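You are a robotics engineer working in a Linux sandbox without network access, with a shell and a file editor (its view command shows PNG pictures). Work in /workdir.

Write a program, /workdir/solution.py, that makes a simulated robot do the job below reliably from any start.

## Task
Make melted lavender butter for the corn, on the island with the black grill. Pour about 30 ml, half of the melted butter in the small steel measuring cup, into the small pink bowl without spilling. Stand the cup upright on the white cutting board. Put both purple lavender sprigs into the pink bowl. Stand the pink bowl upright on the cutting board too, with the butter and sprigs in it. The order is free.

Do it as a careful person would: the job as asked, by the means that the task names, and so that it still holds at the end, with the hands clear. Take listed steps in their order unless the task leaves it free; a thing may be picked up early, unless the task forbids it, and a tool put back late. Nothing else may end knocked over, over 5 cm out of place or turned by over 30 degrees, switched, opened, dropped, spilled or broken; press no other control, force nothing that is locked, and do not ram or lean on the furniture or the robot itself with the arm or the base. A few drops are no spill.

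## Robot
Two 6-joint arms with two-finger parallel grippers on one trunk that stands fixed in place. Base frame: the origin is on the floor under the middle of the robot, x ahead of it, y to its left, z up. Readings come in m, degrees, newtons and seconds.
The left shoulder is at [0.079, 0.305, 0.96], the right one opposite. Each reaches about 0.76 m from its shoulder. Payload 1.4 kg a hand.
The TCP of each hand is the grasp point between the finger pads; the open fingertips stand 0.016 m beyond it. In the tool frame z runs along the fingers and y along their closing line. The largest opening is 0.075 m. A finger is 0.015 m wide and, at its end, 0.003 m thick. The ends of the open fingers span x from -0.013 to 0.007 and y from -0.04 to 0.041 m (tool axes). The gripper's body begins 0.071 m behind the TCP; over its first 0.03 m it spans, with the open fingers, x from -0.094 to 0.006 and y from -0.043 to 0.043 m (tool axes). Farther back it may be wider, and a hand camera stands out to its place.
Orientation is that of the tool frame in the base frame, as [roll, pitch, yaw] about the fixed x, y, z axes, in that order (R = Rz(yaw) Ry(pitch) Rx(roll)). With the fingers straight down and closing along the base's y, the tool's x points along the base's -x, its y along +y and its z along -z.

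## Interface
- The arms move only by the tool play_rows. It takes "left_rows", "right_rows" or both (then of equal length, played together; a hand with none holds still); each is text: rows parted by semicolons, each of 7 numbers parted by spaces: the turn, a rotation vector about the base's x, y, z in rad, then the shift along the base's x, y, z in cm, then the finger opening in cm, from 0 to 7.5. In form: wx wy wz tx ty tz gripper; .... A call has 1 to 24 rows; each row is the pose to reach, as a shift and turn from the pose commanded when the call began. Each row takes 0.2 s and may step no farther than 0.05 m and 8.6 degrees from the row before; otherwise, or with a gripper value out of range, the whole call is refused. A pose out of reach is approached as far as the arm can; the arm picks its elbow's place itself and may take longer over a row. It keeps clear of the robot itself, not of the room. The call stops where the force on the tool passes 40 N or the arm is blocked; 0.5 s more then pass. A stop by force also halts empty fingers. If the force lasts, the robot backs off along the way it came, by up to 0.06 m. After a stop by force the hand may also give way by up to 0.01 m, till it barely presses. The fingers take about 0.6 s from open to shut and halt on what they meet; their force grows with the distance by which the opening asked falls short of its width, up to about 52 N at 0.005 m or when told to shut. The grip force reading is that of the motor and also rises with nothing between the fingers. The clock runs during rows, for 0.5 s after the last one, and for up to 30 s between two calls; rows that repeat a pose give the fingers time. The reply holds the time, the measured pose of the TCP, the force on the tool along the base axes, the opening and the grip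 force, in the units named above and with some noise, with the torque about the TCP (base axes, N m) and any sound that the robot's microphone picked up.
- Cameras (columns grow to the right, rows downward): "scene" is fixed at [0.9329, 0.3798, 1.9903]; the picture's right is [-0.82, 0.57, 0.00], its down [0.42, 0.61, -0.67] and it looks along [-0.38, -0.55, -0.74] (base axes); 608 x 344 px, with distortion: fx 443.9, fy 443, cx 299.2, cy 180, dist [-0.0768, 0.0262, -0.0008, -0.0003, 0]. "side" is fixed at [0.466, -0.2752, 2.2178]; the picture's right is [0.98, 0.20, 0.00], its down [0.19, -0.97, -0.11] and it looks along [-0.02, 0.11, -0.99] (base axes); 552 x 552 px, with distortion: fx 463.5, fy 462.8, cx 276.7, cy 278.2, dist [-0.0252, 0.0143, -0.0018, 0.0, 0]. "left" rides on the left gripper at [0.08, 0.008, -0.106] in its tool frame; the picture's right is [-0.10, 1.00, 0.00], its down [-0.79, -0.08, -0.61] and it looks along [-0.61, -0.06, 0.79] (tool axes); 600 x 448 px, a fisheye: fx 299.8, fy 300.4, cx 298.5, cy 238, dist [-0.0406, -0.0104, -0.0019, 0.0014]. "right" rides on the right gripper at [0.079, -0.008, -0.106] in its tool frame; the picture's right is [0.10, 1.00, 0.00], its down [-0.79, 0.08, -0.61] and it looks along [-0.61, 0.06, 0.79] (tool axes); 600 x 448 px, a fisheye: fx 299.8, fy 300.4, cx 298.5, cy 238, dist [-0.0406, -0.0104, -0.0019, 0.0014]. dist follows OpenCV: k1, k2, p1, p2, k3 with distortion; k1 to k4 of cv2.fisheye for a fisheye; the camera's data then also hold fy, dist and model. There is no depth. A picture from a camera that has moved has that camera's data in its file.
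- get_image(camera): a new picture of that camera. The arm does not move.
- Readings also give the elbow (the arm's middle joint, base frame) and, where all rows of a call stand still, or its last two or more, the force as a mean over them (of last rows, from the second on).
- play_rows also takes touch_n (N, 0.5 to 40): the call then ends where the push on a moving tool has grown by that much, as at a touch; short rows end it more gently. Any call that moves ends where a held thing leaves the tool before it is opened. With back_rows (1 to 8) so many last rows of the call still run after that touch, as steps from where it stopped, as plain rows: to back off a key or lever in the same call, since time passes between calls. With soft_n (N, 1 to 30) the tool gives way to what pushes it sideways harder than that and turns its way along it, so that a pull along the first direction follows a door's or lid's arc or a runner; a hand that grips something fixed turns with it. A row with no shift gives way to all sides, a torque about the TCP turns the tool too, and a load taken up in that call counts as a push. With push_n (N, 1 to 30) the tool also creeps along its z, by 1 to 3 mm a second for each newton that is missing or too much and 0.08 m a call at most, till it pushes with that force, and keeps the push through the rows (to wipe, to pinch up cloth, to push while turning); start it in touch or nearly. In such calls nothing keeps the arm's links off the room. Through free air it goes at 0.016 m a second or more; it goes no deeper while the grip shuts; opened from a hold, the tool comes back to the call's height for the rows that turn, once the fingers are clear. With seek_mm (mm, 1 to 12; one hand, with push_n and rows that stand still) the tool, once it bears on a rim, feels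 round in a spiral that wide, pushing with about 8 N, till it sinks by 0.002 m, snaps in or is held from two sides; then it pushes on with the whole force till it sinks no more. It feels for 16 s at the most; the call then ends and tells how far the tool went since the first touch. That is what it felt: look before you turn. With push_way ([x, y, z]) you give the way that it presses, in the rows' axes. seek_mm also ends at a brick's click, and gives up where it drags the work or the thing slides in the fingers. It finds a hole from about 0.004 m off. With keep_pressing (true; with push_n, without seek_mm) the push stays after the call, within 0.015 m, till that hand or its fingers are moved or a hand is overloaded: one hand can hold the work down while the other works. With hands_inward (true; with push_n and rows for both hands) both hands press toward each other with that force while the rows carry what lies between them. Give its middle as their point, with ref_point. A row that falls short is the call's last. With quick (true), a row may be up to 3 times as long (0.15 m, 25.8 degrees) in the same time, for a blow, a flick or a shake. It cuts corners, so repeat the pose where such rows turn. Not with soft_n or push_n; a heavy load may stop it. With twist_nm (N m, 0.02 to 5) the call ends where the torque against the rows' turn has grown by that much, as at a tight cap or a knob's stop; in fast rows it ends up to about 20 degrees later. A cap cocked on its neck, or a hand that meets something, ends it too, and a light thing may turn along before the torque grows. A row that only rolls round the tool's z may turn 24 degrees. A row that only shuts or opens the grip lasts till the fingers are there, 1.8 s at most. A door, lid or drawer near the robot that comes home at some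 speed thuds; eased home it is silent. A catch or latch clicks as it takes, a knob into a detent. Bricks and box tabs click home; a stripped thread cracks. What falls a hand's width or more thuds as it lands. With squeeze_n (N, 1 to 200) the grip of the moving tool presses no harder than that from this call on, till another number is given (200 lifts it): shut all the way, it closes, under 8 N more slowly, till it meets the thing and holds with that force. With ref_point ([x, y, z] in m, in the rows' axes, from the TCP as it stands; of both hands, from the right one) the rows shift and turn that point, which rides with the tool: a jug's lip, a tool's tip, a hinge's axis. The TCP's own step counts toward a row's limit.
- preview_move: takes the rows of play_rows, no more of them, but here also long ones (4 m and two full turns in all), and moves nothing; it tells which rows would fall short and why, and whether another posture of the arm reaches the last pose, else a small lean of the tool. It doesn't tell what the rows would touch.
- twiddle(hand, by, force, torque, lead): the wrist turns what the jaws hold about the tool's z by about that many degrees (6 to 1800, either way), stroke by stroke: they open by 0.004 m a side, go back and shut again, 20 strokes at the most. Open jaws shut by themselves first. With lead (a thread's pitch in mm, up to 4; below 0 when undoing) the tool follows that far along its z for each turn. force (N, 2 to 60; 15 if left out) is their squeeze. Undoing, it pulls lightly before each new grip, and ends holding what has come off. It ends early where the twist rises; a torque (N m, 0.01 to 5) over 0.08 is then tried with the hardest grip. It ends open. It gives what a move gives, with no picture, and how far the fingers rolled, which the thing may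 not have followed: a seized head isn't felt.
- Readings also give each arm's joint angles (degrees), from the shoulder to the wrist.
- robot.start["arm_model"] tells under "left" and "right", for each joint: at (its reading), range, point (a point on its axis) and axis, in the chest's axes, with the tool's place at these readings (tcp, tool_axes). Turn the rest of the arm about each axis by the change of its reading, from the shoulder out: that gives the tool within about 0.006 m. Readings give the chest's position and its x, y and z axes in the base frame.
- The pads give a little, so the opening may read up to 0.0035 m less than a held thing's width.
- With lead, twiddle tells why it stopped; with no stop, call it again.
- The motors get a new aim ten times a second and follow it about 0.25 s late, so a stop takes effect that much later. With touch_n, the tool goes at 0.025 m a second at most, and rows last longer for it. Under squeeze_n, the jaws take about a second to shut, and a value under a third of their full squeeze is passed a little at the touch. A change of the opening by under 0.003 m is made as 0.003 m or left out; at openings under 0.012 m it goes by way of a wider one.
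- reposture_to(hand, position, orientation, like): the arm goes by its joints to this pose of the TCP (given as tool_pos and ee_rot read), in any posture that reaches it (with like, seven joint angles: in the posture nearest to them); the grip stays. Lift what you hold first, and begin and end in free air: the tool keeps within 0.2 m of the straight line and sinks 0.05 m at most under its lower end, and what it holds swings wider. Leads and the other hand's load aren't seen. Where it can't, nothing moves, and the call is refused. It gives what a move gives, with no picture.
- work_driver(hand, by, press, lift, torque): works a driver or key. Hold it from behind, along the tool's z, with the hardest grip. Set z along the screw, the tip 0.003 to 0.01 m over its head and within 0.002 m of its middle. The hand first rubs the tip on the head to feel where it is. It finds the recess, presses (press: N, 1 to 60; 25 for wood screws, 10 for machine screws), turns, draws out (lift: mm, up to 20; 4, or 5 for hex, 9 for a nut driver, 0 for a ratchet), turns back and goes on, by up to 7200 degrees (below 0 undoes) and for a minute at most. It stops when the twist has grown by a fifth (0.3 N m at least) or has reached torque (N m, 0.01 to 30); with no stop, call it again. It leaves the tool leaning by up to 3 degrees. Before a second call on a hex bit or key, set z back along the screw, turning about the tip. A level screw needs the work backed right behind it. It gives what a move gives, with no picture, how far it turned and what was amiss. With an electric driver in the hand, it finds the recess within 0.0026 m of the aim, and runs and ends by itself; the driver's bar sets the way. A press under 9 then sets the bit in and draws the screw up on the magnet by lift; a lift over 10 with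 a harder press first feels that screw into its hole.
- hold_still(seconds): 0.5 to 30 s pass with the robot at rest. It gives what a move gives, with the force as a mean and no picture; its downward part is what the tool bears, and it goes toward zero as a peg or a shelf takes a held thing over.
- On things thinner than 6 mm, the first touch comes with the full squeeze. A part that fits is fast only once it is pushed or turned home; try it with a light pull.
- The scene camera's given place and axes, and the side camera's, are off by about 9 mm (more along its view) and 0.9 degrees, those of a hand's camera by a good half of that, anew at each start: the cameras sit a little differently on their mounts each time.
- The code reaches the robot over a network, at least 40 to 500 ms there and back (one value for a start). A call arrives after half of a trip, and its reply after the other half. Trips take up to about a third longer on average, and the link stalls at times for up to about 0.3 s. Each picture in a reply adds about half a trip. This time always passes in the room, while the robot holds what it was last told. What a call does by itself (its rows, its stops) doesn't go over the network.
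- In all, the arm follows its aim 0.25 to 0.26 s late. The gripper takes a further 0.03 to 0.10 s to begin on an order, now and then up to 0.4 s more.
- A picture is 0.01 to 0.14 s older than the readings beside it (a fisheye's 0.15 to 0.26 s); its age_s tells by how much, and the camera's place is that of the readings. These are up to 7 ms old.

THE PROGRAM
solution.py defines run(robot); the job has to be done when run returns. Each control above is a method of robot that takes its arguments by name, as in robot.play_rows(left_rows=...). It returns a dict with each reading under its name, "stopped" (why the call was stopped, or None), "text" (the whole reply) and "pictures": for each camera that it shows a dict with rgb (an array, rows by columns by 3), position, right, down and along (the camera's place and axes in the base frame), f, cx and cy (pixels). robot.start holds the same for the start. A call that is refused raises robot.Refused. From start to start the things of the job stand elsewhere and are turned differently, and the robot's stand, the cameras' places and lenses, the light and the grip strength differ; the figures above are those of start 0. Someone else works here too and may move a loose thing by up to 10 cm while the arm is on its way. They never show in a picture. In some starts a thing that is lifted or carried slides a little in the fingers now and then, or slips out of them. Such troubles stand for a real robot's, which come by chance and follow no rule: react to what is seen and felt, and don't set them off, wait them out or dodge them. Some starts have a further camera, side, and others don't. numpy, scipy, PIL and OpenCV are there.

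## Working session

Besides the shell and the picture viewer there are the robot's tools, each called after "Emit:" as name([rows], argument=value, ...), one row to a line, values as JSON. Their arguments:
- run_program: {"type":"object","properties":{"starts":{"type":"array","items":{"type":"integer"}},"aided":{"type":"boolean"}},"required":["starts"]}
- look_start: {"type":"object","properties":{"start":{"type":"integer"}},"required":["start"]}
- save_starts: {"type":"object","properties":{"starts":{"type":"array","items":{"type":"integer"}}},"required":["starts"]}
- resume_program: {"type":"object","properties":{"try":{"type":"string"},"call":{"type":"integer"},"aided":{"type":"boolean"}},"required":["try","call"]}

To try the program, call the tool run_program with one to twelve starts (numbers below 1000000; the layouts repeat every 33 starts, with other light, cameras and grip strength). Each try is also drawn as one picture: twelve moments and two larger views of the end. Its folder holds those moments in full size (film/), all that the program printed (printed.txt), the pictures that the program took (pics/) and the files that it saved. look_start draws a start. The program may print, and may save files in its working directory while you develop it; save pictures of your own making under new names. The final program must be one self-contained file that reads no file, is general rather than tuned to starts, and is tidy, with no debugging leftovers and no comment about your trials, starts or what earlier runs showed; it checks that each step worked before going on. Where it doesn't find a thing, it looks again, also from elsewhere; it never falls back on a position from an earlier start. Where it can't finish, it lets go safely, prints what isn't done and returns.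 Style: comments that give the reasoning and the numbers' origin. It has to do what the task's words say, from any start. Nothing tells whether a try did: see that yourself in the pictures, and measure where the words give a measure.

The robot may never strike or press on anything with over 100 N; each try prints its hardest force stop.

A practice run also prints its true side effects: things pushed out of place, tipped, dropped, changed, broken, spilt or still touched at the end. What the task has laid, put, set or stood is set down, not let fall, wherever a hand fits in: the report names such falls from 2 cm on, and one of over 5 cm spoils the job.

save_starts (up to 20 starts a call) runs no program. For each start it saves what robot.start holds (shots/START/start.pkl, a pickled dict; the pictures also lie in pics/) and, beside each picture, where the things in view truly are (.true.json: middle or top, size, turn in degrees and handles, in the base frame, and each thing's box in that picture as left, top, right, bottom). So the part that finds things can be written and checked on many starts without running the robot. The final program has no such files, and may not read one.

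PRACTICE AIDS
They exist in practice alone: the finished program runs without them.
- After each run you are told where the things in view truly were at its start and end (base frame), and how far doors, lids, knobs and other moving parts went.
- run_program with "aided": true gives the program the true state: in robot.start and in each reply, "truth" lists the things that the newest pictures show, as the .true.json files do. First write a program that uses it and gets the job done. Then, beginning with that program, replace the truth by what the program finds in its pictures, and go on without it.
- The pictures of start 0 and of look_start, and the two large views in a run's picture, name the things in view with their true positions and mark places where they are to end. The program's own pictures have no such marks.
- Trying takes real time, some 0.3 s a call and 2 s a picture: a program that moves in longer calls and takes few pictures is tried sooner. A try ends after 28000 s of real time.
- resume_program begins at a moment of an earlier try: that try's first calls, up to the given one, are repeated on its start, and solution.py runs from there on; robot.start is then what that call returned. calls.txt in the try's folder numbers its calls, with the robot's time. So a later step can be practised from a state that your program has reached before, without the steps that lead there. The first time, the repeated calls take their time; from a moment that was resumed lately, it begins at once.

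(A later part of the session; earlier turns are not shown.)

```bash
cd /workdir; cat src/p4b_find.py src/p4c_eye.py
```

```text
# ---------------------------------------------------------------------------------------------
# Finding things in a picture.
# ---------------------------------------------------------------------------------------------
def ramp(values, low, high):
    return np.clip((values - low) / (high - low), 0, 1)


def butter_colour(red, blue, light):
    """Butter has hardly any blue (-1 and less); the steel wall above it mirrors it (-0.6)."""
    return ramp(-blue, 0.25, 0.55) * ramp(red, 0.0, 0.08)


def bowl_colour(red, blue, light):
    """The bowl is redder (0.05) and bluer (0.19) than the worktop; the board is less red."""
    return ramp(red + 0.6 * blue, 0.04, 0.14) * ramp(blue, -0.02, 0.06) * ramp(light, -1.3, -0.9)


class Rim:
    """What a vessel's rim looks like: a level circle with a colour inside it.

    alone: how much it counts against a place that the colour goes on outside the circle.
    """

    def __init__(self, radius, height, colour, alone, strength):
        self.radius, self.height, self.colour = radius, height, colour
        self.alone, self.strength = alone, strength

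    def search(self, view, foot, within, slack):
        """The place of the vessel's foot at which the colour best ends in a circle, if any.

        It looks up to within (m) to the sides of foot, and up to slack above and below.
        """
        step, band = self.radius / 16, 0.16 * self.radius
        out = length(cells((0, 0), self.radius + band, step, 0)) - self.radius
        found = []
        for rise in np.linspace(-slack, slack, 1 + 2 * int(np.ceil(np.sqrt(slack / 0.008)))):
            points = cells(foot, within + self.radius + band, step, foot[2] + rise + self.height)
            *colours, seen = view.colours(points)
            match = self.colour(*colours)
            inner, share = mean_under(match, seen, (out < 0) & (out > -band))
            outer, _ = mean_under(match, seen, (out > 0) & (out < band))
            middle, _ = mean_under(np.maximum(match, butter_colour(*colours)), seen, out < 0)
            # A pool in the bowl looks just like the cup, except that it has pink all round it.
            pink, _ = mean_under(bowl_colour(*colours), seen, (out > 0) & (out < band))
            rating = (inner - self.alone * outer) * middle * ramp(share, 0.2, 0.6) * (pink < 0.5)
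            rating[length(points[..., :2] - foot[:2]) > within] = 0
            best = np.unravel_index(np.argmax(rating), rating.shape)
            found.append((rating[best], points[best] - [0, 0, self.height]))
        rating, place = max(found, key=lambda f: f[0])
        return place if rating > 0.2 else None

    def refine(self, view, foot, slack):
        """Fits the circle to edges. Gives the foot's place and the share of the rim that fits."""
        outward = ring(1, 0, 90)
        circle = foot + self.radius * outward + [0, 0, self.height]
        moved = np.zeros(3)
        # The search is good to a tenth of the radius, which takes more pixels from close by.
        widest = max(5, round(0.1 * self.radius * view.focal[0] / length(foot - view.pose[:3, 3])))
        for reach in (widest, 5, 3, 2):
            pixels, across, strong = view.edges(circle + moved, outward, reach, self.strength)

            def misses(move):
                return ((view.pixels(circle + move) - pixels) * across).sum(1)[strong > 0.1]

            moved = robust_fit(misses, moved, (0.02, 0.02, slack), reach / 3, 3)
        return foot + moved, (np.abs(misses(moved)) < 1.2).sum() / len(circle)

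    def lets_see(self, points, camera, foot):
        """Whether a camera sees these points in the vessel over its near wall."""
        share = (foot[2] + self.height - points[..., 2:]) / (camera[..., 2:] - points[..., 2:])
        return length((points + share * (camera - points) - foot)[..., :2]) < 0.9 * self.radius

    def find(self, view, foot, within, slack=0.008, needed=0.35):
        place = self.search(view, foot, within, slack)
        if place is None:
            return None
        place, share = self.refine(view, place, slack + 0.001)
        return place if share >= needed else None


BOWL_RIM = Rim(BOWL_RADIUS, BOWL_HEIGHT - 0.0004, bowl_colour, 1,
               lambda red, blue, light: 3 * red + 2.5 * blue + np.abs(light) * 0.6 + light * 0.2)
CUP_RIM = Rim(CUP_INSIDE, CUP_HEIGHT - 0.001, butter_colour, 1.8,
              lambda red, blue, light: 0.6 * red - blue + 0.3 * light)


def best_outline(match, seen, points, within, yaws, inside):
    """x, y and yaw of the outline in which match, a map of the points, best ends; or None.

    inside(points, place) tells how far points lie inside the outline.
    """
    near, step = points[..., :2].mean((0, 1)), points[1, 0, 0] - points[0, 0, 0]
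    kernel, found = cells((0, 0), 0.33, step, TOP), []
    for yaw in yaws:
        depth = inside(kernel, np.array([0, 0, yaw]))
        inner, share = mean_under(match, seen, (depth > 0) & (depth < 0.025))
        outer, _ = mean_under(match, seen, (depth < 0) & (depth > -0.025))
        rating = (inner - outer) * np.sqrt(np.maximum(share, 0))
        rating[(np.abs(points[..., :2] - near) > within).any(-1)] = 0
        best = np.unravel_index(np.argmax(rating), rating.shape)
        found.append((rating[best], np.r_[points[best][:2], yaw]))
    rating, place = max(found, key=lambda f: f[0])
    return place if rating > 0.15 else None


def find_board(views, near, within, yaws, step):
    """The rectangle that is paler and greener than what lies round it."""
    points = cells(near, np.add(within, 0.32), step, BOARD_TOP)
    total = count = 0
    for view in views:
        red, blue, light, seen = view.colours(points)
        seen &= light > -0.6    # what is darker is an arm or a thing in front of it
        # The board is less red (-0.05) and bluer (0.09) than the worktop.
        total = total + seen * ramp(0.5 * blue - red, 0.02, 0.07) * ramp(-red, -0.01, 0.02)
        count = count + seen
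    return best_outline(total / np.maximum(count, 1), count > 0, points, within, yaws, inside_board)


def find_grill(views, near, within, yaws, step, heights):
    """The patch over which the views show black, or the food on it, at all these heights."""
    points = cells(near, np.add(within, 0.32), step, TOP)
    total = count = 0
    for view in views:
        red, blue, light, seen = view.colours(np.array([points + [0, 0, z] for z in heights]))
        # The grill's light is about -1.8; shadows on the worktop stay above -1.
        match = np.max([ramp(-light, 0.8, 1.3), ramp(red, 0.2, 0.3), ramp(-blue, 0.6, 0.8)], 0)
        seen &= bowl_colour(red, blue, light) < 0.5
        total = total + np.where(seen, match, 1).min(0) * seen.any(0)
        count = count + seen.any(0)
    return best_outline(total / np.maximum(count, 1), count > 0, points, within, yaws, inside_grill)


def find_edge(views, near):
    """x of the island's edge, where the bright worktop begins between the robot and a point."""
    points = cells((near[0] - 0.2, near[1]), (0.2, 0.12), 0.004, TOP)
    total = count = 0
    for view in views:
        red, blue, light, seen = view.colours(points)
        total, count = total + (seen * np.clip(light, -1, 0)).sum(1), count + seen.sum(1)
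    light = total / np.maximum(count, 1)
    return points[2 + np.argmax((light[4:] - light[:-4]) * (count[:-4] > 20)), 0, 0]


def purple_colour(red, blue, light):
    """Lavender is as blue as the bowl or more so, but far darker."""
    return ramp(blue, 0.04, 0.14) * ramp(-light, 0.55, 0.85)


def black_colour(red, blue, light):
    return ramp(-light, 1.1, 1.6)


def mug_colour(red, blue, light):
    """The mug is a pale yellow (blue -0.28); the wooden cupboards are redder and darker."""
    return ramp(-blue, 0.14, 0.22) * ramp(blue, -0.5, -0.4) * ramp(-red, -0.11, -0.07)


# The other things that are tall enough to be in the way: the radius to keep off, and the
# colours that they show at some heights.
JAR = (0.032, ((purple_colour, 0.008, (0.01, 0.025, 0.04, 0.055)), (black_colour, 0.012, (0.1,))))
MUG = (0.065, ((mug_colour, 0.028, (0.0, 0.02)), (mug_colour, 0.038, (0.1, 0.12))))


def find_post(views, near, within, look):
    """x, y, radius and top of an upright thing with that look, or None."""
    points, rating = cells(near, within, 0.008, TOP), 1
    for colour, radius, heights in look[1]:
        samples = points[:, :, None] + np.concatenate([ring(radius, z, 4) for z in heights])
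        total = count = 0
        for view in views:
            *colours, seen = view.colours(samples)
            total, count = total + (seen * colour(*colours)).mean(-1), count + seen.mean(-1)
        rating = rating * total / (count + 0.3)
    best = np.unravel_index(np.argmax(rating), rating.shape)
    return np.r_[points[best][:2], look[0], POST_TOP] if rating[best] > 0.2 else None


def board_edges(view, board):
    """Points on the board's outline (in its own frame), their pixels and the way across them."""
    outward = np.repeat([(1, 0, 0), (-1, 0, 0), (0, 1, 0), (0, -1, 0)], 12, 0)
    along = np.tile(np.linspace(-0.85, 0.85, 12), 4)[:, None] * outward[:, [1, 0, 2]]
    points, pose = (outward + along) * [*BOARD_HALF, 0], board_pose(board)
    pixels, across, strong = view.edges(apply(pose, points), outward @ pose[:3, :3].T, 6,
                                        lambda red, blue, light: 2 * blue - 3 * red + light)
    some = (strong > 0.08) & (view.sample(pixels - 3 * across)[:, 1] > 0.7)
    return points[some], pixels[some], across[some]


def find_fingertips(views, expected):
    """The pixels of the two fingertips, from pictures that were taken with the same opening."""
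    # The fingers are black in all pictures, while the worktop passes behind them in some.
    brightest = np.max([view.image[..., 1] / view.white[1] for view in views], 0)
    tips = []
    for column, row in np.round(expected).astype(int):
        fine = cv2.resize(brightest[row - 45:row + 75, column - 45:column + 45], None, fx=4, fy=4)
        _, labels = cv2.connectedComponents((fine < 0.55).astype(np.uint8))
        if not labels[-1].any():
            return None
        rows, columns = np.nonzero(labels == np.argmax(np.bincount(labels[-1])[1:]) + 1)
        end = rows < rows.min() + 6
        if rows.min() == 0 or np.ptp(columns[end]) > 50:
            return None
        tips.append((np.array([columns[end].mean(), rows.min() - 0.5]) - 1.5) / 4
                    + [column - 45, row - 45])
    return np.array(tips)


def find_sprigs(view, near, within, height=TOP):
    """(rating, pose) of each sprig within some distance of a point; x points to its head."""
    points = cells(near, within + 0.04, 0.003, height + 0.004)
    red, blue, light, seen = view.colours(points)
    blue = (blue * seen).astype(np.float32)
    spots = (cv2.blur(blue, (3, 3)) - cv2.blur(blue, (11, 11))) * (blue > 0.12) * (light < 0.3)
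    peaks = (spots > 0.06) & (spots == cv2.dilate(spots, np.ones((21, 21))))
    heads = points[peaks][np.argsort(-spots[peaks])[:8]]
    found = [sprig for head in heads for sprig in sprigs_by(view, head)]
    return distinct([sprig for sprig in found if length(sprig[1][:2, 3] - near[:2]) < within])


def sprigs_by(view, spot):
    """The sprigs that have their heads near a blue spot.

    The head is bluer (by 0.4) and the leafy middle less red (by 0.08) than what lies on both
    sides of them, and both are darker. A clear picture rates about 0.8.
    """
    points, found = cells((0, 0), 0.11, 0.0015, 0), []
    red, blue, light, seen = view.colours(points + spot)
    maps = np.dstack([blue, -red, -light, seen]).astype(np.float32)
    middle, near = (len(points) - 1) / 2, length(points + [0.036, 0, 0]) < 0.042
    for yaw in range(0, 360, 4):
        turning = cv2.getRotationMatrix2D((middle, middle), -yaw, 1)
        # Means over strips of 4.5 x 40 mm, and how they stand out from those 9 mm to each side.
        means = cv2.blur(cv2.warpAffine(maps, turning, maps.shape[:2]), (3, 27))
        beside = np.maximum(np.roll(means, 6, 1), np.roll(means, -6, 1))
        bluer, greener, darker, _ = np.moveaxis(means - beside, -1, 0)
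        blue, green, dark, seen = np.moveaxis(means, -1, 0)
        head = np.maximum(bluer / 0.35, 0) * ramp(blue, 0.05, 0.2)
        # A head that juts out over the island's edge has the dark floor behind it.
        head *= np.maximum(ramp(darker, 0.03, 0.15), (beside[..., 2] > 0.6) * ramp(dark, 0, 0.15))
        leaves = np.maximum(greener / 0.06, 0) * ramp(darker, 0.02, 0.1) * ramp(green, -0.02, 0.02)
        # The head's middle is 36 mm ahead of the sprig's, that of the leaves 10 mm behind it.
        rating = near * np.sqrt(np.roll(head * (seen > 0.9), -24, 0)
                                * np.roll(leaves * (seen > 0.9) * (dark < 1.2), 7, 0))
        peaks = (rating > 0.32) & (rating == cv2.dilate(rating, np.ones((15, 15))))
        found += [(value, shift(*spot) @ turn("z", yaw) @ shift(*place))
                  for value, place in zip(rating[peaks], points[peaks])]
    return found


def distinct(sprigs):
    """The best of each group of (rating, pose) that have their heads in the same place."""
    kept = []
    for rating, pose in sorted(sprigs, key=lambda sprig: -sprig[0]):
        head = apply(pose, [(0.035, 0, 0)])
        if all(from_line(head, *apply(other, [(0.015, 0, 0), (0.055, 0, 0)])) > 0.008
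               for _, other in kept):
            kept.append((rating, pose))
    return kept


def find_handle(sightings):
    """The heading of the cup's handle, from views and the cup's place in each of them.

    Steel may be bright or dark, but the handle has a sharp edge 10 mm to each side.
    """
    yaws, total = np.arange(-180, 180, 2), 0
    out, side, across = np.meshgrid(np.linspace(0.05, 0.11, 13), np.array([-1, 1]),
                                    np.arange(0.006, 0.0141, 0.001), indexing="ij")
    strip = np.stack([out, side * across, np.full(out.shape, HANDLE_HEIGHT)], -1)
    for view, foot in sightings:
        points = apply(shift(*foot) @ turn("z", yaws), strip.reshape(-1, 3))
        red, blue, light, seen = (a.reshape(-1, *out.shape) for a in view.colours(points))
        steps = sum(weight * np.abs(a[..., 3:] - a[..., :-3])
                    for weight, a in ((1, light), (2, blue), (3, red))).max(-1)
        total = total + (np.minimum(steps.min(-1), 0.4) * seen.all((2, 3))).mean(1)
    rival = total[np.abs(wrap(yaws - yaws[np.argmax(total)])) > 30].max()
    return yaws[np.argmax(total)] if total.max() > 1.3 * rival else None


def butter_depth(view, foot):
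    """How high the butter stands in the cup: where it meets its darker image in the far wall."""
    away = foot[:2] - view.pose[:2, 3]
    outward = np.c_[direction(heading(away) + np.linspace(-40, 40, 21)), np.zeros(21)]
    heights = np.arange(0.004, 0.036, 0.0005)
    radii = np.interp(heights, (0, CUP_HEIGHT), (CUP_FLOOR, CUP_INSIDE))
    points = foot + radii[:, None, None] * outward + heights[:, None, None] * [0, 0, 1]
    red, blue, light, seen = view.colours(points)
    seen &= CUP_RIM.lets_see(points, view.pose[:3, 3], foot)
    fall = np.median((light[:-4] - light[4:]) * (seen[:-4] & seen[4:]), 1)
    return heights[2 + np.argmax(fall)] if fall.max() > 0.08 else None


def butter_in_bowl(view, foot):
    """The ml of butter in the bowl, from the radius of its pool; None where that is hidden."""
    outward, radii = ring(1, 0, 72), np.arange(0.006, 0.052, 0.00025)
    heights = np.interp(radii, POOL[:, 0], POOL[:, 1])
    points = foot + radii[:, None, None] * outward + heights[:, None, None] * [0, 0, 1]
    pixels = view.pixels(points)
    seen = view.shows(pixels) & BOWL_RIM.lets_see(points, view.pose[:3, 3], foot)
    rgb = view.sample(pixels)
    butter = rgb[..., 2] < 0.6 * rgb[..., 1]
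    # The pool ends where the blue rises most over 3 mm, from butter to pink.
    rise = (rgb[12:, :, 2] - rgb[:-12, :, 2]) * (seen[12:] & seen[:-12] & butter[:-12] & ~butter[12:])
    some = rise.max(0) > 0.1
    if some.sum() < 20:
        inner = (radii < 0.03)[:, None] & seen
        return 0.0 if inner.sum() > 2000 and butter[inner].mean() < 0.1 else None
    weights = np.maximum(rise - 0.7 * rise.max(0), 0)[:, some]
    ends = radii[6:-6] @ weights / weights.sum(0)
    # The rim gives the pool's middle to about 2 mm, so that is fitted along with the radius.
    fit = robust_fit(lambda v: (v[0] + outward[some, :2] @ v[1:] - ends) / 0.001,
                     (np.median(ends), 0, 0), (1, 0.002, 0.002), 1)
    return float(np.interp(fit[0], POOL[:, 0], POOL[:, 2]))


def heads_in_bowl(view, foot):
    """About how many heads of lavender lie in the bowl, each covering some 2.4 square cm."""
    points = cells(foot, 0.066, 0.001, foot[2] + 0.045)
    red, blue, light, seen = view.colours(points)
    inside = seen & (length(points[..., :2] - foot[:2]) < 0.066)
    pink = np.median(blue[inside & (blue > -0.1)]) if (inside & (blue > -0.1)).any() else 0
    return (inside & (blue > pink + 0.12) & (light < -0.1)).sum() / 240


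# ---------------------------------------------------------------------------------------------
# The hand's camera.
# ---------------------------------------------------------------------------------------------
def fingertips(opening):
    """The middles of the edges with which the fingers end, on the camera's side."""
    return np.array([(0.005, sign * (opening / 2 + 0.0015), FINGERTIP) for sign in (-1, 1)])


class Eye:
    def __init__(self, robot, arm):
        self.robot, self.arm = robot, arm
        self.first = View(robot.start["pictures"][arm.name])
        self.given_mount = inverse(arm.read_pose) @ self.first.pose     # on the tool
        self.mount, self.seat = self.given_mount, np.zeros(6)
        self.white = None

    def place(self, view, opening, load=None):
        """Blanks out the gripper and its load in a view."""
        balls = hand_balls(opening)
        to_camera = inverse(self.mount)
        corners = np.r_[np.eye(3), -np.eye(3)]
        fingers = balls[balls[:, 2] > -0.08]
        parts = [(to_camera, fingers[fingers[:, 1] * sign > 0]) for sign in (-1, 1)]
        parts.append((to_camera, np.array([(x, y, z, 0.004) for x in (0.004, -0.09)
                                           for y in (-0.05, 0.05) for z in (-0.068, -0.15)])))
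        if load is not None:
            parts.append((to_camera @ load.pose, load.balls[length(load.balls[:, :2]) < 0.075]))
        for pose, part in parts:
            view.hide(apply(pose, (part[:, None, :3] + part[:, None, 3:] * corners).reshape(-1, 3)))
        return view

    def look(self):
        # A picture is up to 0.26 s old, and the arm has to have been at rest by then.
        self.arm.wait(0.5)
        view = View(self.robot.get_image(camera=self.arm.name)["pictures"][self.arm.name])
        view.read_q, view.pose = self.arm.read_q, self.arm.pose @ self.mount
        self.place(view, self.arm.width, self.arm.load)
        worktop = cells((0.58, view.pose[1, 3]), (0.24, 0.3), 0.01, TOP)
        if self.white is None:
            balance([view], worktop)
        else:
            view.expose(self.white, worktop)
        return view

    def sight(self, opening, load=None):
        """Gives a test of whether points would be in the picture from poses of the tool."""
        blank = copy.copy(self.first)
        blank.clear = blank.clear.copy()
        self.place(blank, opening, load)
        return lambda tool, points: blank.shows(
            blank.project(apply(inverse(tool @ self.mount), points)))

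    def viewpoints(self, wanted, distances, count=30000):
        """Random joint angles, clear of everything, from which all the wanted points are seen."""
        arm, target = self.arm, np.mean(wanted, 0)
        swing, tilt, lean, roll, far, across, up = arm.random.uniform(
            (-25, -5, -30, -130, distances[0], -0.5, -0.7), (25, 65, 30, 130, distances[1], 0.5, 0),
            (count, 7)).T
        ahead = heading(target - shoulder(arm.side))
        cameras = (turn("z", ahead + swing) @ turn("y", -tilt)
                   @ turn("x", lean) @ turn("z", roll) @ FINGERS_DOWN @ self.mount)
        ray = np.c_[across, up, np.ones(count)]
        ray = (cameras[:, :3, :3] @ (ray / length(ray)[:, None])[..., None])[..., 0]
        cameras[:, :3, 3] = target - far[:, None] * ray
        tools = cameras @ inverse(self.mount)
        q = arm.solve(tools)
        # From under 33 degrees above the worktop, rims are too flat to be measured well.
        q = q[self.sight(arm.opening)(tools, wanted).all(1) & (-ray[:, 2] > np.sin(np.radians(33)))
              & (arm.reach_left(q) > 4) & (np.abs(arm.side * q[:, 0] - ahead) < 40)]
        # The fingers stay above the bowl's rim, wherever someone may put the bowl meanwhile.
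        q = q[tool_pose(arm.side, q)[:, 2, 3] > TOP + BOWL_HEIGHT + 0.04]
        return q[arm.room(q) > 0.02]

    def calibrate(self, views, tips, sightings, board=None):
        """Finds the joints' offsets and the camera's seat, and corrects the views by them.

        They are what makes all views agree on where each thing is, and the fingertips appear
        where they do. sightings: (view, rim, middle of the rim in the camera's frame).
        Gives the median miss, which is under 1 if all is as expected.
        """
        arm = self.arm
        rims = list(dict.fromkeys(rim for _, rim, _ in sightings))
        which = np.array([rims.index(rim) for _, rim, _ in sightings])
        where = [views.index(view) for view, _, _ in sightings]
        seen = np.array([middle for _, _, middle in sightings])
        read_q = np.array([view.read_q for view in views])
        edges = [] if board is None else [board_edges(view, board) for view in views]
        board = np.zeros(3) if board is None else board

        def residuals(values):
            mount = self.given_mount @ small_pose(values[6:12])
            to_camera = inverse(tool_pose(arm.side, read_q + values[:6]) @ mount)
            middles = np.c_[values[15:].reshape(-1, 2), [TOP + rim.height for rim in rims]]
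            expected = apply(to_camera[where], middles[which, None])[:, 0]
            # Slack in the joints leaves 1.5 mm, and 0.6 pixels of a rim's size tell its distance.
            misses = [(expected * (length(seen) / length(expected))[:, None] - seen) / 0.0015,
                      np.log(length(expected) / length(seen)) / length(seen)
                      * [500 * rims[k].radius for k in which]]
            for pose, (points, pixels, across) in zip(to_camera, edges):
                points = apply(pose @ board_pose(board + values[12:15]), points)
                misses.append(((views[0].project(points) - pixels) * across).sum(1) / 2)
            if tips is not None:
                misses.append(2 * (views[0].project(apply(inverse(mount), fingertips(OPEN))) - tips))
            return np.concatenate([miss.ravel() for miss in misses])

        places = np.array([apply(view.pose, [middle])[0, :2] for view, _, middle in sightings])
        values = np.r_[arm.offsets, self.seat, 0, 0, 0,
                       np.ravel([np.median(places[which == k], 0) for k in range(len(rims))])]
        # The errors that the robot's description names: degrees for joints, m and degrees for
        # the camera's seat. The places of the things are free.
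        priors = np.r_[1, 1, 1.5, 2.5, 2.5, 2.5, 0.005, 0.005, 0.012, 0.5, 0.5, 0.5, 0.1, 0.1, 10,
                       [10] * 2 * len(rims)]
        for scale in (30, 8, 2) if not edges else (4, 1.5):
            values = robust_fit(residuals, values, priors, scale, 4)
        arm.offsets, self.seat = values[:6], values[6:12]
        self.mount = self.given_mount @ small_pose(self.seat)
        for view in views:
            view.pose = tool_pose(arm.side, view.read_q + arm.offsets) @ self.mount
        return np.median(np.abs(residuals(values)))


def spread_out(candidates, start, count):
    """So many of these joint angles as differ most, in an order that keeps the ways short."""
    chosen = list(candidates[np.argsort(length(candidates - start))[:1]])
    while len(chosen) < count:
        apart = length((candidates[:, None] - np.array(chosen)) * [2, 1, 1, 1, 1.3, 0.5]).min(1)
        chosen.append(candidates[np.argmax(apart)])
    tour = [start]
    while chosen:
        tour.append(chosen.pop(np.argmin(length(np.array(chosen) - tour[-1]))))
    return tour[1:]
```

```bash
cd /workdir; cat src/p5_plans.py
```

```text
# ---------------------------------------------------------------------------------------------
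# Choosing grasps. Cup and bowl are both wider than the gripper opens, so each is pinched by its
# wall, with one finger inside, above the butter. The pads then bear the weight's torque by
# pressure, not by friction, and the grasp is free to go round the rim to where the arm reaches.
# A plan's worth is its least room (m), plus a little for what else is wished for.
# ---------------------------------------------------------------------------------------------
STRADDLE = 0.034        # the opening with which the fingers go down on both sides of a wall
SHUT = 0.004            # about what they stand open on it
SPRIG_OPENING = 0.028
SPRIG_HOVER = 0.085     # above the bowl's rim, wherever someone may put the bowl
AMPLE = 0.022           # more room than this makes a plan no better
CARRY = 0.03            # a vessel is lifted by this much before it goes anywhere
TILTS = np.array([25, 45, 58, 70])      # a pour is checked at these tilts of the cup


class Vessel:
    """pinch: radius, height and outward lean of the wall where the TCP takes it.

    hover: how far above that the fingertips are higher than any rim. droop: degrees by which
    the weight tips it in the grip, which no reading shows. foot: the radius that it stands on.
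    """

    def __init__(self, name, rim, balls, pinch, hover, droop, foot):
        self.name, self.rim, self.balls, self.pinch = name, rim, balls, pinch
        self.hover, self.droop, self.foot = hover, droop, foot

    def grasps(self, around, pitch, facing):
        """Poses of the tool that pinch the wall, in the vessel's frame.

        around: where on the rim; pitch: the turn about the closing line, which is free;
        facing: 0 or 180, the side on which the camera is.
        """
        radius, height, lean = self.pinch
        return (turn("z", around) @ shift(radius, 0, height) @ turn("y", lean)
                @ turn("z", facing + 90) @ turn("y", -pitch) @ FINGERS_DOWN)

    def above(self, grasp, height):
        """The pose, in the vessel's frame, from which the fingers come down along the wall."""
        out = grasp[..., :2, 3] / self.pinch[0] * height * np.tan(np.radians(self.pinch[2]))
        return shift(out[..., 0], out[..., 1], height) @ grasp

    def load(self, grasp):
        """The vessel as it hangs in the fingers."""
        hinge = turn("z", heading(grasp[:2, 3])) @ shift(self.pinch[0], 0, self.pinch[1])
        return Load(inverse(grasp) @ hinge @ turn("y", -self.droop) @ inverse(hinge), self.balls)


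CUP = Vessel("cup", CUP_RIM, CUP_BALLS, (0.037, CUP_HEIGHT - 0.009, 0), 0.065, 4, 0.039)
BOWL = Vessel("bowl", BOWL_RIM, BOWL_BALLS, (0.0675, BOWL_HEIGHT - 0.014, 15), 0.055, 3, 0.05)


def grasp_room(arm, vessel, grasps):
    """The room that the arm has on its way down to these grasps and at the lift."""
    poses = [vessel.above(grasps, height) for height in (0, 0.02, vessel.hover)]
    q = arm.solve(arm.world.at[vessel.name] @ np.stack(poses, -3))
    return arm.room(q, STRADDLE, tips_touch=(vessel.name,)).min(-1)


def pouring_pose(bowl, spout, towards, tilt):
    """The cup's pose when it pours over the point spout of its rim, towards a heading.

    The lip stays over the bowl's middle, as low as leaves the foot 15 mm over the bowl's rim.
    """
    over_rim = np.interp(tilt, [0, 25, 45, 60], [0.074, 0.052, 0.034, 0.024])
    return (shift(bowl[0, 3], bowl[1, 3], bowl[2, 3] + BOWL_HEIGHT + over_rim) @ turn("z", towards)
            @ turn("y", tilt) @ shift(-CUP_INSIDE, 0, -CUP_HEIGHT) @ turn("z", -spout))


def best_pour(eye, load):
    """The worth, spout and heading of the best way to pour with the cup so held."""
    arm, bowl = eye.arm, eye.arm.world.at["bowl"]
    pinch = heading(inverse(load.pose)[:2, 3])
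    spout, towards = grid(np.arange(-180, 180, 15), np.arange(-180, 180, 15))
    cups = pouring_pose(bowl, spout[:, None], towards[:, None], TILTS)
    tools = cups @ inverse(load.pose)
    q = arm.solve(tools)
    # The butter must run neither over the fingers nor along the handle.
    some = ((np.abs(wrap(spout - pinch)) >= 95) & (np.abs(spout) >= 75)
            & (arm.reach_left(q).min(1) > 2))
    if not some.any():
        return -1, 0, 0
    spout, towards, cups, tools, q = (a[some] for a in (spout, towards, cups, tools, q))
    room = arm.room(q, SHUT, load, load_touches=("bowl",)).min(1)
    handle = from_wall(apply(cups, CUP_BALLS[-8:, :3]), bowl, BOWL_WALL).min((1, 2)) - 0.007
    # The camera has to see about half of the bowl's rim, and of the pool's edge within it.
    in_sight, pool = eye.sight(SHUT, load), apply(bowl, ring(0.035, 0.009, 24))
    rim_seen = in_sight(tools[:, :3], apply(bowl, ring(BOWL_RADIUS, BOWL_HEIGHT, 24)))
    cameras = (tools[:, 2] @ eye.mount)[:, None, :3, 3]
    pool_seen = in_sight(tools[:, 2], pool) & BOWL_RIM.lets_see(pool, cameras, bowl[:3, 3])
    seen = np.minimum(rim_seen.mean(2).min(1), pool_seen.mean(1))
    worth = (np.minimum(np.minimum(room, handle), AMPLE) - 0.04 * np.maximum(0.6 - seen, 0)
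             - 0.00002 * (180 - np.abs(wrap(spout - pinch))))
    best = np.argmax(worth)
    return worth[best], spout[best], towards[best]


def board_places(arm, vessel, load, keep_free=None):
    """Worth and pose of the places on the board at which a vessel so held can be stood.

    keep_free: spots, of which it is to leave at least one to the bowl and the hand on it.
    """
    board = arm.world.board
    across, along, yaw = grid(np.arange(-0.12, 0.121, 0.015), np.arange(-0.21, 0.211, 0.03),
                              np.arange(-180, 180, 15))
    places = board_pose(board) @ shift(across, along) @ turn("z", yaw)
    inside = inside_board(places[:, :3, 3], board) - vessel.foot
    tools = (places @ inverse(load.pose))[:, None]
    q = arm.solve(shift(z=np.array([0, CARRY])) @ tools)
    some = (inside > 0.012) & (arm.reach_left(q).min(1) > 2)
    places, inside, q = places[some], inside[some], q[some]
    room = np.minimum(arm.room(q, SHUT, load, load_touches=("top",)).min(1),
                      arm.room(q[:, 0], STRADDLE))
    worth = np.minimum(room, AMPLE) - 0.4 * np.maximum(0.04 - inside, 0)
    if keep_free is not None and len(keep_free):
        ends = apply(places, [(0, 0, 0), (HANDLE_END - CUP_OUTSIDE, 0, 0)])[..., None, :2]
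        worth -= 0.15 * np.maximum(0.19 - length(ends - keep_free).min(1).max(1), 0)
    return worth, places


def best_grasp(arm, vessel, worth_of, dislike):
    """The grasp on a vessel that leaves most room, both at the grasp and in what follows.

    worth_of(load, needed) rates what follows, and may give up once that is less than needed.
    """
    around, pitch, facing = grid(np.arange(-180, 180, 15), np.arange(0, 51, 10), (0, 180))
    grasps = vessel.grasps(around, pitch, facing)
    room = np.minimum(grasp_room(arm, vessel, grasps), AMPLE)
    # A little chance in the choice keeps a second try from being just like the first.
    bonus = arm.random.uniform(0, 0.001, len(room)) - dislike(around)
    pose, best = arm.world.at.pop(vessel.name), (-1, None)
    for k in np.argsort(-room - bonus):
        if room[k] < 0.003 or room[k] + bonus[k] < best[0] + 0.003:
            break
        worth = min(room[k], worth_of(vessel.load(grasps[k]), best[0] - bonus[k])) + bonus[k]
        best = max(best, (worth, grasps[k]), key=lambda plan: plan[0])
    arm.world.at[vessel.name] = pose
    if best[0] < -0.02:
        raise Trouble(f"no grasp on the {vessel.name} will do")
    return best[1]


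def sprig_grasps(along, skew, pitch, lean, facing):
    """Poses of the tool, in a sprig's frame, whose lowest corner is level with its underside."""
    poses = turn("x", lean) @ turn("z", facing) @ turn("y", -pitch) @ FINGERS_DOWN
    corners = apply(poses, [(-0.008, 0, FINGERTIP), (0.007, 0, FINGERTIP)])
    lowest = np.take_along_axis(corners, corners[..., 2].argmin(-1)[..., None, None], -2)[..., 0, :]
    tip = np.where(np.abs(pitch)[..., None] < 8, corners.mean(-2), lowest)
    return (shift(along) @ turn("z", skew)
            @ shift(-tip[..., 0], -tip[..., 1], -0.004 - lowest[..., 2]) @ poses)


def over_sprig(arm, tools, share=1.0):
    """Poses on the way up from a sprig; far out it leans back, since the arm reaches less high."""
    out = tools[..., :2, 3] - shoulder(arm.side)[:2]
    back = out * (np.clip(length(out) - 0.45, 0, 0.04) / length(out))[..., None]
    return shift(-share * back[..., 0], -share * back[..., 1], share * SPRIG_HOVER) @ tools


def sprig_room(eye, sprig, grasps, opening):
    """The room on the way down to a sprig, and how much of the sprig is in sight from above."""
    arm = eye.arm
    tools = np.stack([over_sprig(arm, sprig @ grasps, share) for share in (0, 0.35, 1)], -3)
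    room = arm.room(arm.solve(tools), opening, tips_touch=("top",)).min(-1)
    seen = eye.sight(opening)(tools[..., 2, :, :], apply(sprig, SPRIG_BALLS[1:, :3]))
    return room, seen.mean(-1)


def held_sprig(grasp):
    """A sprig as it lies in the fingers, which turn it square to themselves as they shut."""
    along = apply(grasp, [(0, 0, FINGERTIP)])[0, 0]
    skew = wrap(2 * heading(grasp[:2, 1]) - 180) / 2
    return Load(inverse(grasp) @ shift(along) @ turn("z", skew) @ shift(-along), SPRIG_BALLS)


def best_sprig_grasp(eye, sprig, others):
    """Worth and pose of the best grasp on a sprig, or None.

    The hand may pitch along the sprig, but hardly lean across it: with one fingertip on the
    worktop, the other would then pass over a stem that is only 6 mm high.
    """
    choices = grid((-0.012, 0, 0.012, 0.024), np.arange(-30, 31, 15), np.arange(-40, 41, 10),
                   (-8, -4, 0, 4, 8), (0, 180))
    # At a steep pitch the fingers' slanting edges lie low, and must not cross the sprig.
    along, skew, pitch, lean, facing = (a[(choices[1] == 0) | (choices[2] <= 20)] for a in choices)
    grasps = sprig_grasps(along, skew, pitch, lean, facing)
    room, seen = sprig_room(eye, sprig, grasps, SPRIG_OPENING)
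    tips = apply(sprig @ grasps, fingertips(SPRIG_OPENING))
    for other in others:
        room = np.minimum(room, from_line(tips, *apply(other, SPRIG_BALLS[[0, -1], :3])).min(1))
    worth = (np.minimum(room, 0.012) + 0.008 * seen - 0.0005 * np.abs(lean) - 0.1 * np.abs(along)
             - 0.0002 * np.abs(skew) - 0.00005 * np.abs(pitch - 10)
             + eye.arm.random.uniform(0, 0.001, len(room)))
    for k in [k for k in np.argsort(-worth) if room[k] > 0.005][:20]:
        if best_release(eye.arm, held_sprig(grasps[k]).pose, [])[0] > 0.006:
            return worth[k], grasps[k]
    return None


def best_rake(eye, sprig):
    """Where the shut fingers go down behind a sprig, and the pull that brings it into the open.

    Caught in its middle it comes along; caught nearer to one end it also swings round.
    """
    world, plans = eye.arm.world, []
    pitch, lean, facing = grid(np.arange(-40, 41, 10), np.arange(-40, 41, 5), (0, 180))
    for along, towards in zip(*grid((0, -0.03, 0.03), (65, 90, 115, -65, -90, -115))):
        pull = np.r_[direction(towards), 0] * (0.04 if along else 0.07)
        # Friction resists its turning as if it all lay 33 mm from the middle.
        swing = np.degrees(along * pull[1] / (along**2 + 0.033**2))
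        after = sprig @ shift(*pull) @ shift(along) @ turn("z", swing) @ shift(-along)
        grasps = shift(y=-0.015 * np.sign(towards)) @ sprig_grasps(along, 0, pitch, lean, facing)
        ends = apply(sprig, [(along, -0.015 * np.sign(towards), 0), pull + [along, 0, 0]])
        if (min(ends[:, 0].min() - 0.012, after[0, 3] - 0.028) < world.edge
                or world.distance(apply(after, SPRIG_BALLS[:, :3]), ("top",)).min() < 0.01):
            continue
        room, seen = sprig_room(eye, sprig, grasps, 0)
        room = np.minimum(room, sprig_room(eye, sprig @ shift(*pull), grasps, 0)[0])
        worth = (np.minimum(room, 0.012) + 0.006 * seen - 0.0002 * np.abs(lean)
                 - 0.0001 * np.abs(pitch) + eye.arm.random.uniform(0, 0.001, len(room)))
        best = np.argmax(worth - (room < 0.003))
        if room[best] >= 0.003 and (then := best_sprig_grasp(eye, after, [])) is not None:
            plans.append((worth[best] + then[0] - 0.0001 * abs(abs(towards) - 90) - 0.1 * abs(along),
                          grasps[best], pull))
    if not plans:
        raise Trouble("the hand does not get at the sprig")
    return max(plans, key=lambda plan: plan[0])[1:]


def best_release(arm, held, others):
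    """Room and pose of the tool that lay a sprig so held across the bowl, beside the others."""
    bowl = arm.world.at["bowl"]
    yaw, slant, roll = grid(np.arange(-180, 180, 15), np.arange(-30, 31, 15), np.arange(-40, 41, 10))
    # The bowl is half a ball, in which a sprig comes to rest 34 mm from the middle of the rim.
    tools = (bowl @ shift(z=BOWL_HEIGHT) @ turn("z", yaw) @ turn("y", slant)
             @ shift(z=-0.027 + 0.005 * len(others)) @ turn("x", roll) @ inverse(held))
    q = arm.solve(shift(z=np.array([0, 0.025, 0.055])) @ tools[:, None])
    room = np.minimum(arm.room(q, 0.016).min(1), 0.018)
    # Head to tail, the sprigs can be told apart, and leave most of the rim free for the fingers.
    worth = room - sum(0.00003 * np.abs(wrap(yaw - other + 180)) for other in others)
    best = np.argmax(worth - 0.00003 * np.abs(roll) - 0.00015 * np.abs(slant))
    return room[best], tools[best]
```

```bash
cd /workdir; sed -n 1,330p src/p6_job.py
```

```text
# ---------------------------------------------------------------------------------------------
# Keeping track of where things are.
# ---------------------------------------------------------------------------------------------
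MOVED = 0.012       # looks from different postures agree to about 4 mm; more than this is a move


def first_glance(robot, world):
    """Rough places (to 3 cm) from the fixed cameras, which say where the hand has to look."""
    pictures = robot.start["pictures"]
    for _ in range(3):
        views, bowl = [], None
        for name in ("side", "scene"):
            if name in pictures:
                view = View(pictures[name])
                if (found := bowl_from_afar(view)) is not None:
                    views.append(view)
                    bowl = found
        if views:
            # The island lies across the robot's front, and the grill stands square on it.
            near, within = (0.7, bowl[1]), (0.3, 0.5)
            world.board = find_board(views, near, within, np.arange(-90, 90, 5), 0.01)
            world.grill = find_grill(views, near, within, np.arange(-30, 31, 10), 0.01, (0.02, 0.11))
        if world.board is not None and world.grill is not None:
            world.at["bowl"] = shift(*bowl[:2], TOP)
            for view in views:
                if (cup := CUP_RIM.search(view, np.r_[bowl[:2], TOP], 0.5, 0)) is not None:
                    world.at["cup"] = shift(*cup)
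            return
        pictures = {name: robot.get_image(camera=name)["pictures"][name]
                    for name in ("side", "scene") if name in pictures}
    raise Trouble("the fixed cameras do not show bowl, board and grill")


def bowl_from_afar(view):
    # The island may end anywhere, so its colour is taken piece by piece, and then by the bowl.
    for y in (0, -0.45, 0.45):
        balance([view], cells((0.6, y), 0.25, 0.01, TOP))
        if (bowl := BOWL_RIM.search(view, np.array([0.55, y, TOP]), 0.4, 0)) is not None:
            balance([view], cells(bowl, (0.12, 0.35), 0.01, TOP))
            if BOWL_RIM.find(view, bowl, 0.05, 0.02, 0.3) is not None:
                return bowl
    return None


class Scout:
    """Looks for things with the hand's camera and keeps the world up to date."""

    def __init__(self, eye):
        self.eye, self.arm, self.world = eye, eye.arm, eye.arm.world
        self.cup_sightings = []     # views of the cup as it stands now, and its foot in each

    def tour(self, wanted, distances, count=1, anew=False):
        """Views of some points from so many postures: the nearest one first, unless anew."""
        candidates = self.eye.viewpoints(wanted, distances)
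        if anew:
            candidates = candidates[:4]
        views = []
        for q in spread_out(candidates, self.arm.q, min(count, len(candidates))):
            self.arm.go(q)
            views.append(self.eye.look())
        return views

    def surround(self, place, radius, height):
        return ring(radius, 0, 8) + [*place[:2], TOP + height]

    def survey(self):
        """Calibrates the camera on the arm, and then finds everything precisely."""
        world = self.world
        for radius in (0.2, 0.25, 0.3):
            if "cup" in world.at:
                break
            bowl = world.at["bowl"][:3, 3]
            for view in self.tour(self.surround(bowl, radius, 0), (0.3, 0.55), 2):
                if (cup := CUP_RIM.find(view, bowl, 0.5, 0.03, 0.25)) is not None:
                    world.at["cup"] = shift(*cup[:2], TOP)
        if "cup" not in world.at:
            raise Trouble("the cup was not found")
        for _ in range(4):
            views = self.tour(np.r_[self.surround(world.at["bowl"][:2, 3], 0.09, BOWL_HEIGHT),
                                    self.surround(world.at["cup"][:2, 3], 0.06, CUP_HEIGHT)],
                              (0.22, 0.42), 7)
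            if len(views) > 3 and self.calibrate(views):
                break
        else:
            raise Trouble("the hand's views do not agree with each other")
        # The arm will work all along the board's near side: see what stands at its two ends.
        corners = apply(board_pose(world.board), np.c_[
            np.transpose(grid((-1, 1), (-1, 1))) * BOARD_HALF, np.zeros(4)])
        for corner in corners[np.argsort(corners[:, 0])[:2]]:
            views += self.tour(np.r_[self.surround(corner, 0.13, 0), self.surround(corner, 0.1, 0.12)],
                               (0.3, 0.55))
        self.find_fixtures(views)
        world.unsure = False
        for view in views:
            self.spot(CUP, view)
            self.spot(BOWL, view)
        world.sprigs = self.loose_sprigs(views[::2], world.at["bowl"][:3, 3], 0.35)[:2]

    def calibrate(self, views):
        """Tells whether the views could be made to agree; they can't if a thing was moved."""
        eye, world = self.eye, self.world
        middle = (world.at["bowl"] + world.at["cup"])[:2, 3] / 2
        eye.white = balance(views, cells(middle, (0.14, 0.25), 0.01, TOP))
        expected = views[0].project(apply(inverse(eye.mount), fingertips(OPEN)))
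        tips, board = find_fingertips(views, expected), None
        # At first the camera is up to 6 degrees and 3 cm off, so the rims are looked for loosely.
        for slack, needed in ((0.032, 0.15), (0.008, 0.35)):
            sightings = [(view, vessel, foot) for vessel in (BOWL, CUP) for view in views
                         if (foot := vessel.rim.find(view, world.at[vessel.name][:3, 3], 0.15,
                                                     slack, needed)) is not None]
            sightings = [(view, vessel.rim,
                          apply(inverse(view.pose), [foot + [0, 0, vessel.rim.height]])[0])
                         for view, vessel, foot in sightings]
            if len(sightings) < len(views):
                return False
            if slack < 0.01:
                board = find_board(views, world.board, 0.1, world.board[2] + np.arange(-7, 8), 0.004)
            miss = eye.calibrate(views, tips, sightings, board)
        agree = miss < 1
        for vessel in (BOWL, CUP):
            places = [on_level(view, apply(view.pose, [middle])[0], TOP + rim.height)[:2]
                      for view, rim, middle in sightings if rim is vessel.rim]
            if places:
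                world.at[vessel.name] = shift(*places[-1], TOP)
            agree &= len(places) > 2 and np.percentile(length(places - np.median(places, 0)), 85) < MOVED
        debug('calib', miss, agree, self.arm.offsets, eye.seat, tips is not None, len(sightings))
        return agree

    def find_fixtures(self, views):
        world = self.world
        self.find_board_again(views)
        world.edge = find_edge(views, world.at["bowl"][:2, 3])
        grill = find_grill(views, world.grill, 0.13, world.grill[2] + np.arange(-14, 15, 2), 0.004, (0,))
        world.grill = world.grill if grill is None else grill
        posts = [find_post(views, world.board, 0.45, look) for look in (JAR, MUG)]
        # The grill hides things behind it, and corn is as yellow as the mug.
        world.posts = [post for post in posts if post is not None
                       and inside_grill(np.r_[post[:2], TOP], world.grill) < -0.1]

    def find_board_again(self, views):
        world = self.world
        board = find_board(views, world.board, 0.12, world.board[2] + np.arange(-8, 9), 0.004)
        world.board = world.board if board is None else board

    def spot(self, vessel, view, within=0.13):
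        """Notes where a view shows a vessel; gives the place of its foot as measured, or None."""
        world, rim = self.world, vessel.rim
        if vessel.name not in world.at:
            return None
        last = world.at[vessel.name]
        foot = rim.find(view, last[:3, 3], within, 0.004)
        if foot is None:
            return None
        # A rim's size tells its distance to a few mm only, and it is known what it stands on.
        level = np.clip(foot[2], *world.footing(foot) + np.array([-0.003, 0.003]))
        place = on_level(view, foot + [0, 0, rim.height], level + rim.height) - [0, 0, rim.height]
        yaw = heading(last[:2, 0])
        if vessel is CUP:
            if length(place - last[:3, 3]) > MOVED:
                self.cup_sightings = []
            self.cup_sightings.append((view, foot))
            handle = find_handle(self.cup_sightings)
            yaw = yaw if handle is None else handle
        world.at[vessel.name] = shift(*place) @ turn("z", yaw)
        return foot

    def search(self, place, radius, height):
        """Views of a place: one from close by, and then ever wider ones from elsewhere."""
        yield from self.tour(self.surround(place, radius + 0.02, height), (0.18, 0.3))
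        for more in (0.02, 0.08, 0.12, 0.12, 0.18, 0.18):
            yield from self.tour(self.surround(place, radius + more, height),
                                 (0.2 + more, 0.32 + 1.3 * more), anew=True)

    def locate(self, vessel):
        """Looks till it has seen the vessel, and the cup's handle from two sides."""
        place = self.world.at[vessel.name][:2, 3]
        for view in self.search(place, vessel.rim.radius + 0.02, vessel.rim.height):
            self.spot(BOWL if vessel is CUP else CUP, view)
            foot = self.spot(vessel, view, 0.2)
            if foot is not None and (vessel is BOWL or len(self.cup_sightings) > 1):
                return view, foot
        raise Trouble(f"the {vessel.name} was not found")

    def loose_sprigs(self, views, near, within):
        """The poses of the sprigs that lie outside the bowl, the clearest first."""
        world, found = self.world, []
        for view in views:
            for rating, pose in find_sprigs(view, near, within):
                middle, camera = pose[:3, 3], view.pose[:3, 3]
                # The glossy grill mirrors them.
                if (inside_grill(middle, world.grill) < 0
                        and not BOWL_RIM.lets_see(middle, camera, world.at["bowl"][:3, 3])):
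                    pose[:3, 3] = on_level(view, middle, world.footing(middle) + 0.004)
                    found.append((rating, pose))
        return [pose for _, pose in distinct(found)]

    def spot_sprigs(self, view, within):
        """Notes where a view shows the loose sprigs; tells whether the first was among them."""
        sprigs = self.world.sprigs
        found = self.loose_sprigs([view], sprigs[0][:3, 3], within)
        pairs = sorted((length(apply(new, SPRIG_BALLS[:, :3]) - apply(old, SPRIG_BALLS[:, :3])).mean(),
                        i, j) for i, old in enumerate(sprigs) for j, new in enumerate(found))
        matched = {}
        for _, i, j in pairs:
            if i not in matched and j not in matched.values():
                matched[i], sprigs[i] = j, found[j]
        return 0 in matched

    def locate_sprig(self):
        """Looks for the first loose sprig, and failing that for any; tells whether it saw one."""
        world = self.world
        if world.sprigs:
            for view in self.search(world.sprigs[0][:2, 3], 0.06, 0):
                self.spot(BOWL, view)
                if self.spot_sprigs(view, 0.2):
                    return True
        # The arm works in a strip along the island's edge, so that is where sprigs can lie.
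        for x, y in zip(*grid((0.1, 0.28), (0.25, 0.05, -0.15))):
            place = np.array([world.edge + x, world.board[1] + y])
            views = self.tour(self.surround(place, 0.12, 0), (0.25, 0.42), 2)
            world.sprigs = self.loose_sprigs(views, place, 0.3)[:2]
            if world.sprigs:
                return True
        return False

    def into_bowl(self, count):
        """Views down into the bowl, and the place of its foot in each."""
        bowl = self.world.at["bowl"][:3, 3]
        candidates = self.eye.viewpoints(self.surround(bowl, 0.09, BOWL_HEIGHT), (0.14, 0.26))
        cameras = (tool_pose(self.arm.side, candidates) @ self.eye.mount)[:, None, :3, 3]
        floor = BOWL_RIM.lets_see(bowl + ring(0.04, 0.01, 12), cameras, bowl).mean(1)
        candidates, sightings = candidates[floor >= min(floor.max(initial=0), 0.9)], []
        for q in spread_out(candidates, self.arm.q, min(count, len(candidates))):
            self.arm.go(q)
            view = self.eye.look()
            if (foot := self.spot(BOWL, view)) is not None:
                sightings.append((view, foot))
        return sightings


# ---------------------------------------------------------------------------------------------
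# The job.
# ---------------------------------------------------------------------------------------------
WANTED = 30.0           # ml
ML_PER_DEGREE = 2.4     # the cup's shape: from 45 degrees on, where 60 ml reach the lip
TRIES = 5


class Job:
    def __init__(self, robot):
        self.robot, self.world = robot, World()
        self.troubles = (Trouble, robot.Refused)
        self.poured = 0.0
        self.laid = []      # the headings of the sprigs in the bowl
        self.held = None    # the vessel in the hand, and where it stood
        self.lost = set()   # vessels that are not where they were thought to be

    def prepare(self):
        robot, world = self.robot, self.world
        first_glance(robot, world)
        names = ("left", "right") if world.board[1] > 0 else ("right", "left")
        self.arm, idle = (Arm(robot, name, world) for name in names)
        # The robot keeps its hands a quarter of a metre apart, so a near idle arm swings aside.
        if length(idle.pose[:2, 3] - world.at["bowl"][:2, 3]) < 0.55:
            idle.follow(np.linspace(idle.q, np.r_[-85, idle.q[1:]], 20))
        self.eye = Eye(robot, self.arm)
        self.scout = Scout(self.eye)
        self.scout.survey()
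        depths = [butter_depth(*sighting) for sighting in self.scout.cup_sightings]
        debug('depths', np.median([d for d in depths if d]), np.array([d for d in depths if d]))
        debug('world', world.board, world.grill, world.posts, {k: (v[:3, 3], heading(v[:2, 0])) for k, v in world.at.items()}, [(v[:3, 3], heading(v[:2, 0])) for v in world.sprigs])

    def on_board(self, vessel):
        pose = self.world.at.get(vessel.name)
        return pose is not None and inside_board(pose[:3, 3], self.world.board) > vessel.foot

    def left_to_do(self):
        """The steps that are not done yet, with their names, in the order that suits them."""
        ready = not self.world.unsure
        steps = ((self.pour, "pour the butter", self.poured > 0.85 * WANTED),
                 (self.move_cup, "stand the cup on the board", ready and self.on_board(CUP)),
                 (self.move_sprig, "put the sprigs into the bowl", len(self.laid) > 1),
                 (self.move_bowl, "stand the bowl on the board", ready and self.on_board(BOWL)))
        return {step: name for step, name, done in steps if not done}

    def work(self):
        failures, inspected = Counter(), False
        for _ in range(6 * TRIES):
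            names = self.left_to_do()
            steps = [step for step in names if failures[step] < TRIES]
            if inspected and not steps:
                return
            # The pour comes first, since sprigs would hide the pool. Any other step that failed
            # waits for the rest, which may clear its way.
            step = min(steps, key=lambda s: failures[s] * (s != self.pour), default=self.inspect)
            inspected = not steps
            debug('STEP', step.__name__)
            try:
                step()
            except self.troubles as trouble:
                print(f"Could not {names.get(step, 'check the result')} yet: {trouble}.")
                debug('TROUBLE', trouble)
                failures[step] += 1
                self.recover()

    # -- vessels -----------------------------------------------------------------------------
    def come_over(self, vessel, choose):
        """Brings the open fingers over a vessel as it stands now; gives the chosen grasp."""
        arm, world, scout = self.arm, self.world, self.scout
        for _ in range(4):
            if vessel is CUP and len(scout.cup_sightings) < 2:
                scout.locate(CUP)
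            planned, grasp = world.at[vessel.name], choose()
            hover = arm.solve(planned @ vessel.above(grasp, vessel.hover))
            arm.opening = STRADDLE
            arm.go(hover)
            view = self.eye.look()
            scout.spot(BOWL if vessel is CUP else CUP, view)
            if scout.spot(vessel, view) is None:
                debug('not seen from hover')
                scout.locate(vessel)
                arm.go(hover)
            now = world.at[vessel.name]
            debug('hover', vessel.name, (inverse(planned) @ now)[:3, 3], heading(grasp[:2, 3]), grasp_room(arm, vessel, grasp))
            if length((now - planned)[:2, 3]) < MOVED and grasp_room(arm, vessel, grasp) > 0:
                return grasp
        raise Trouble(f"the {vessel.name} does not stay in its place")
```

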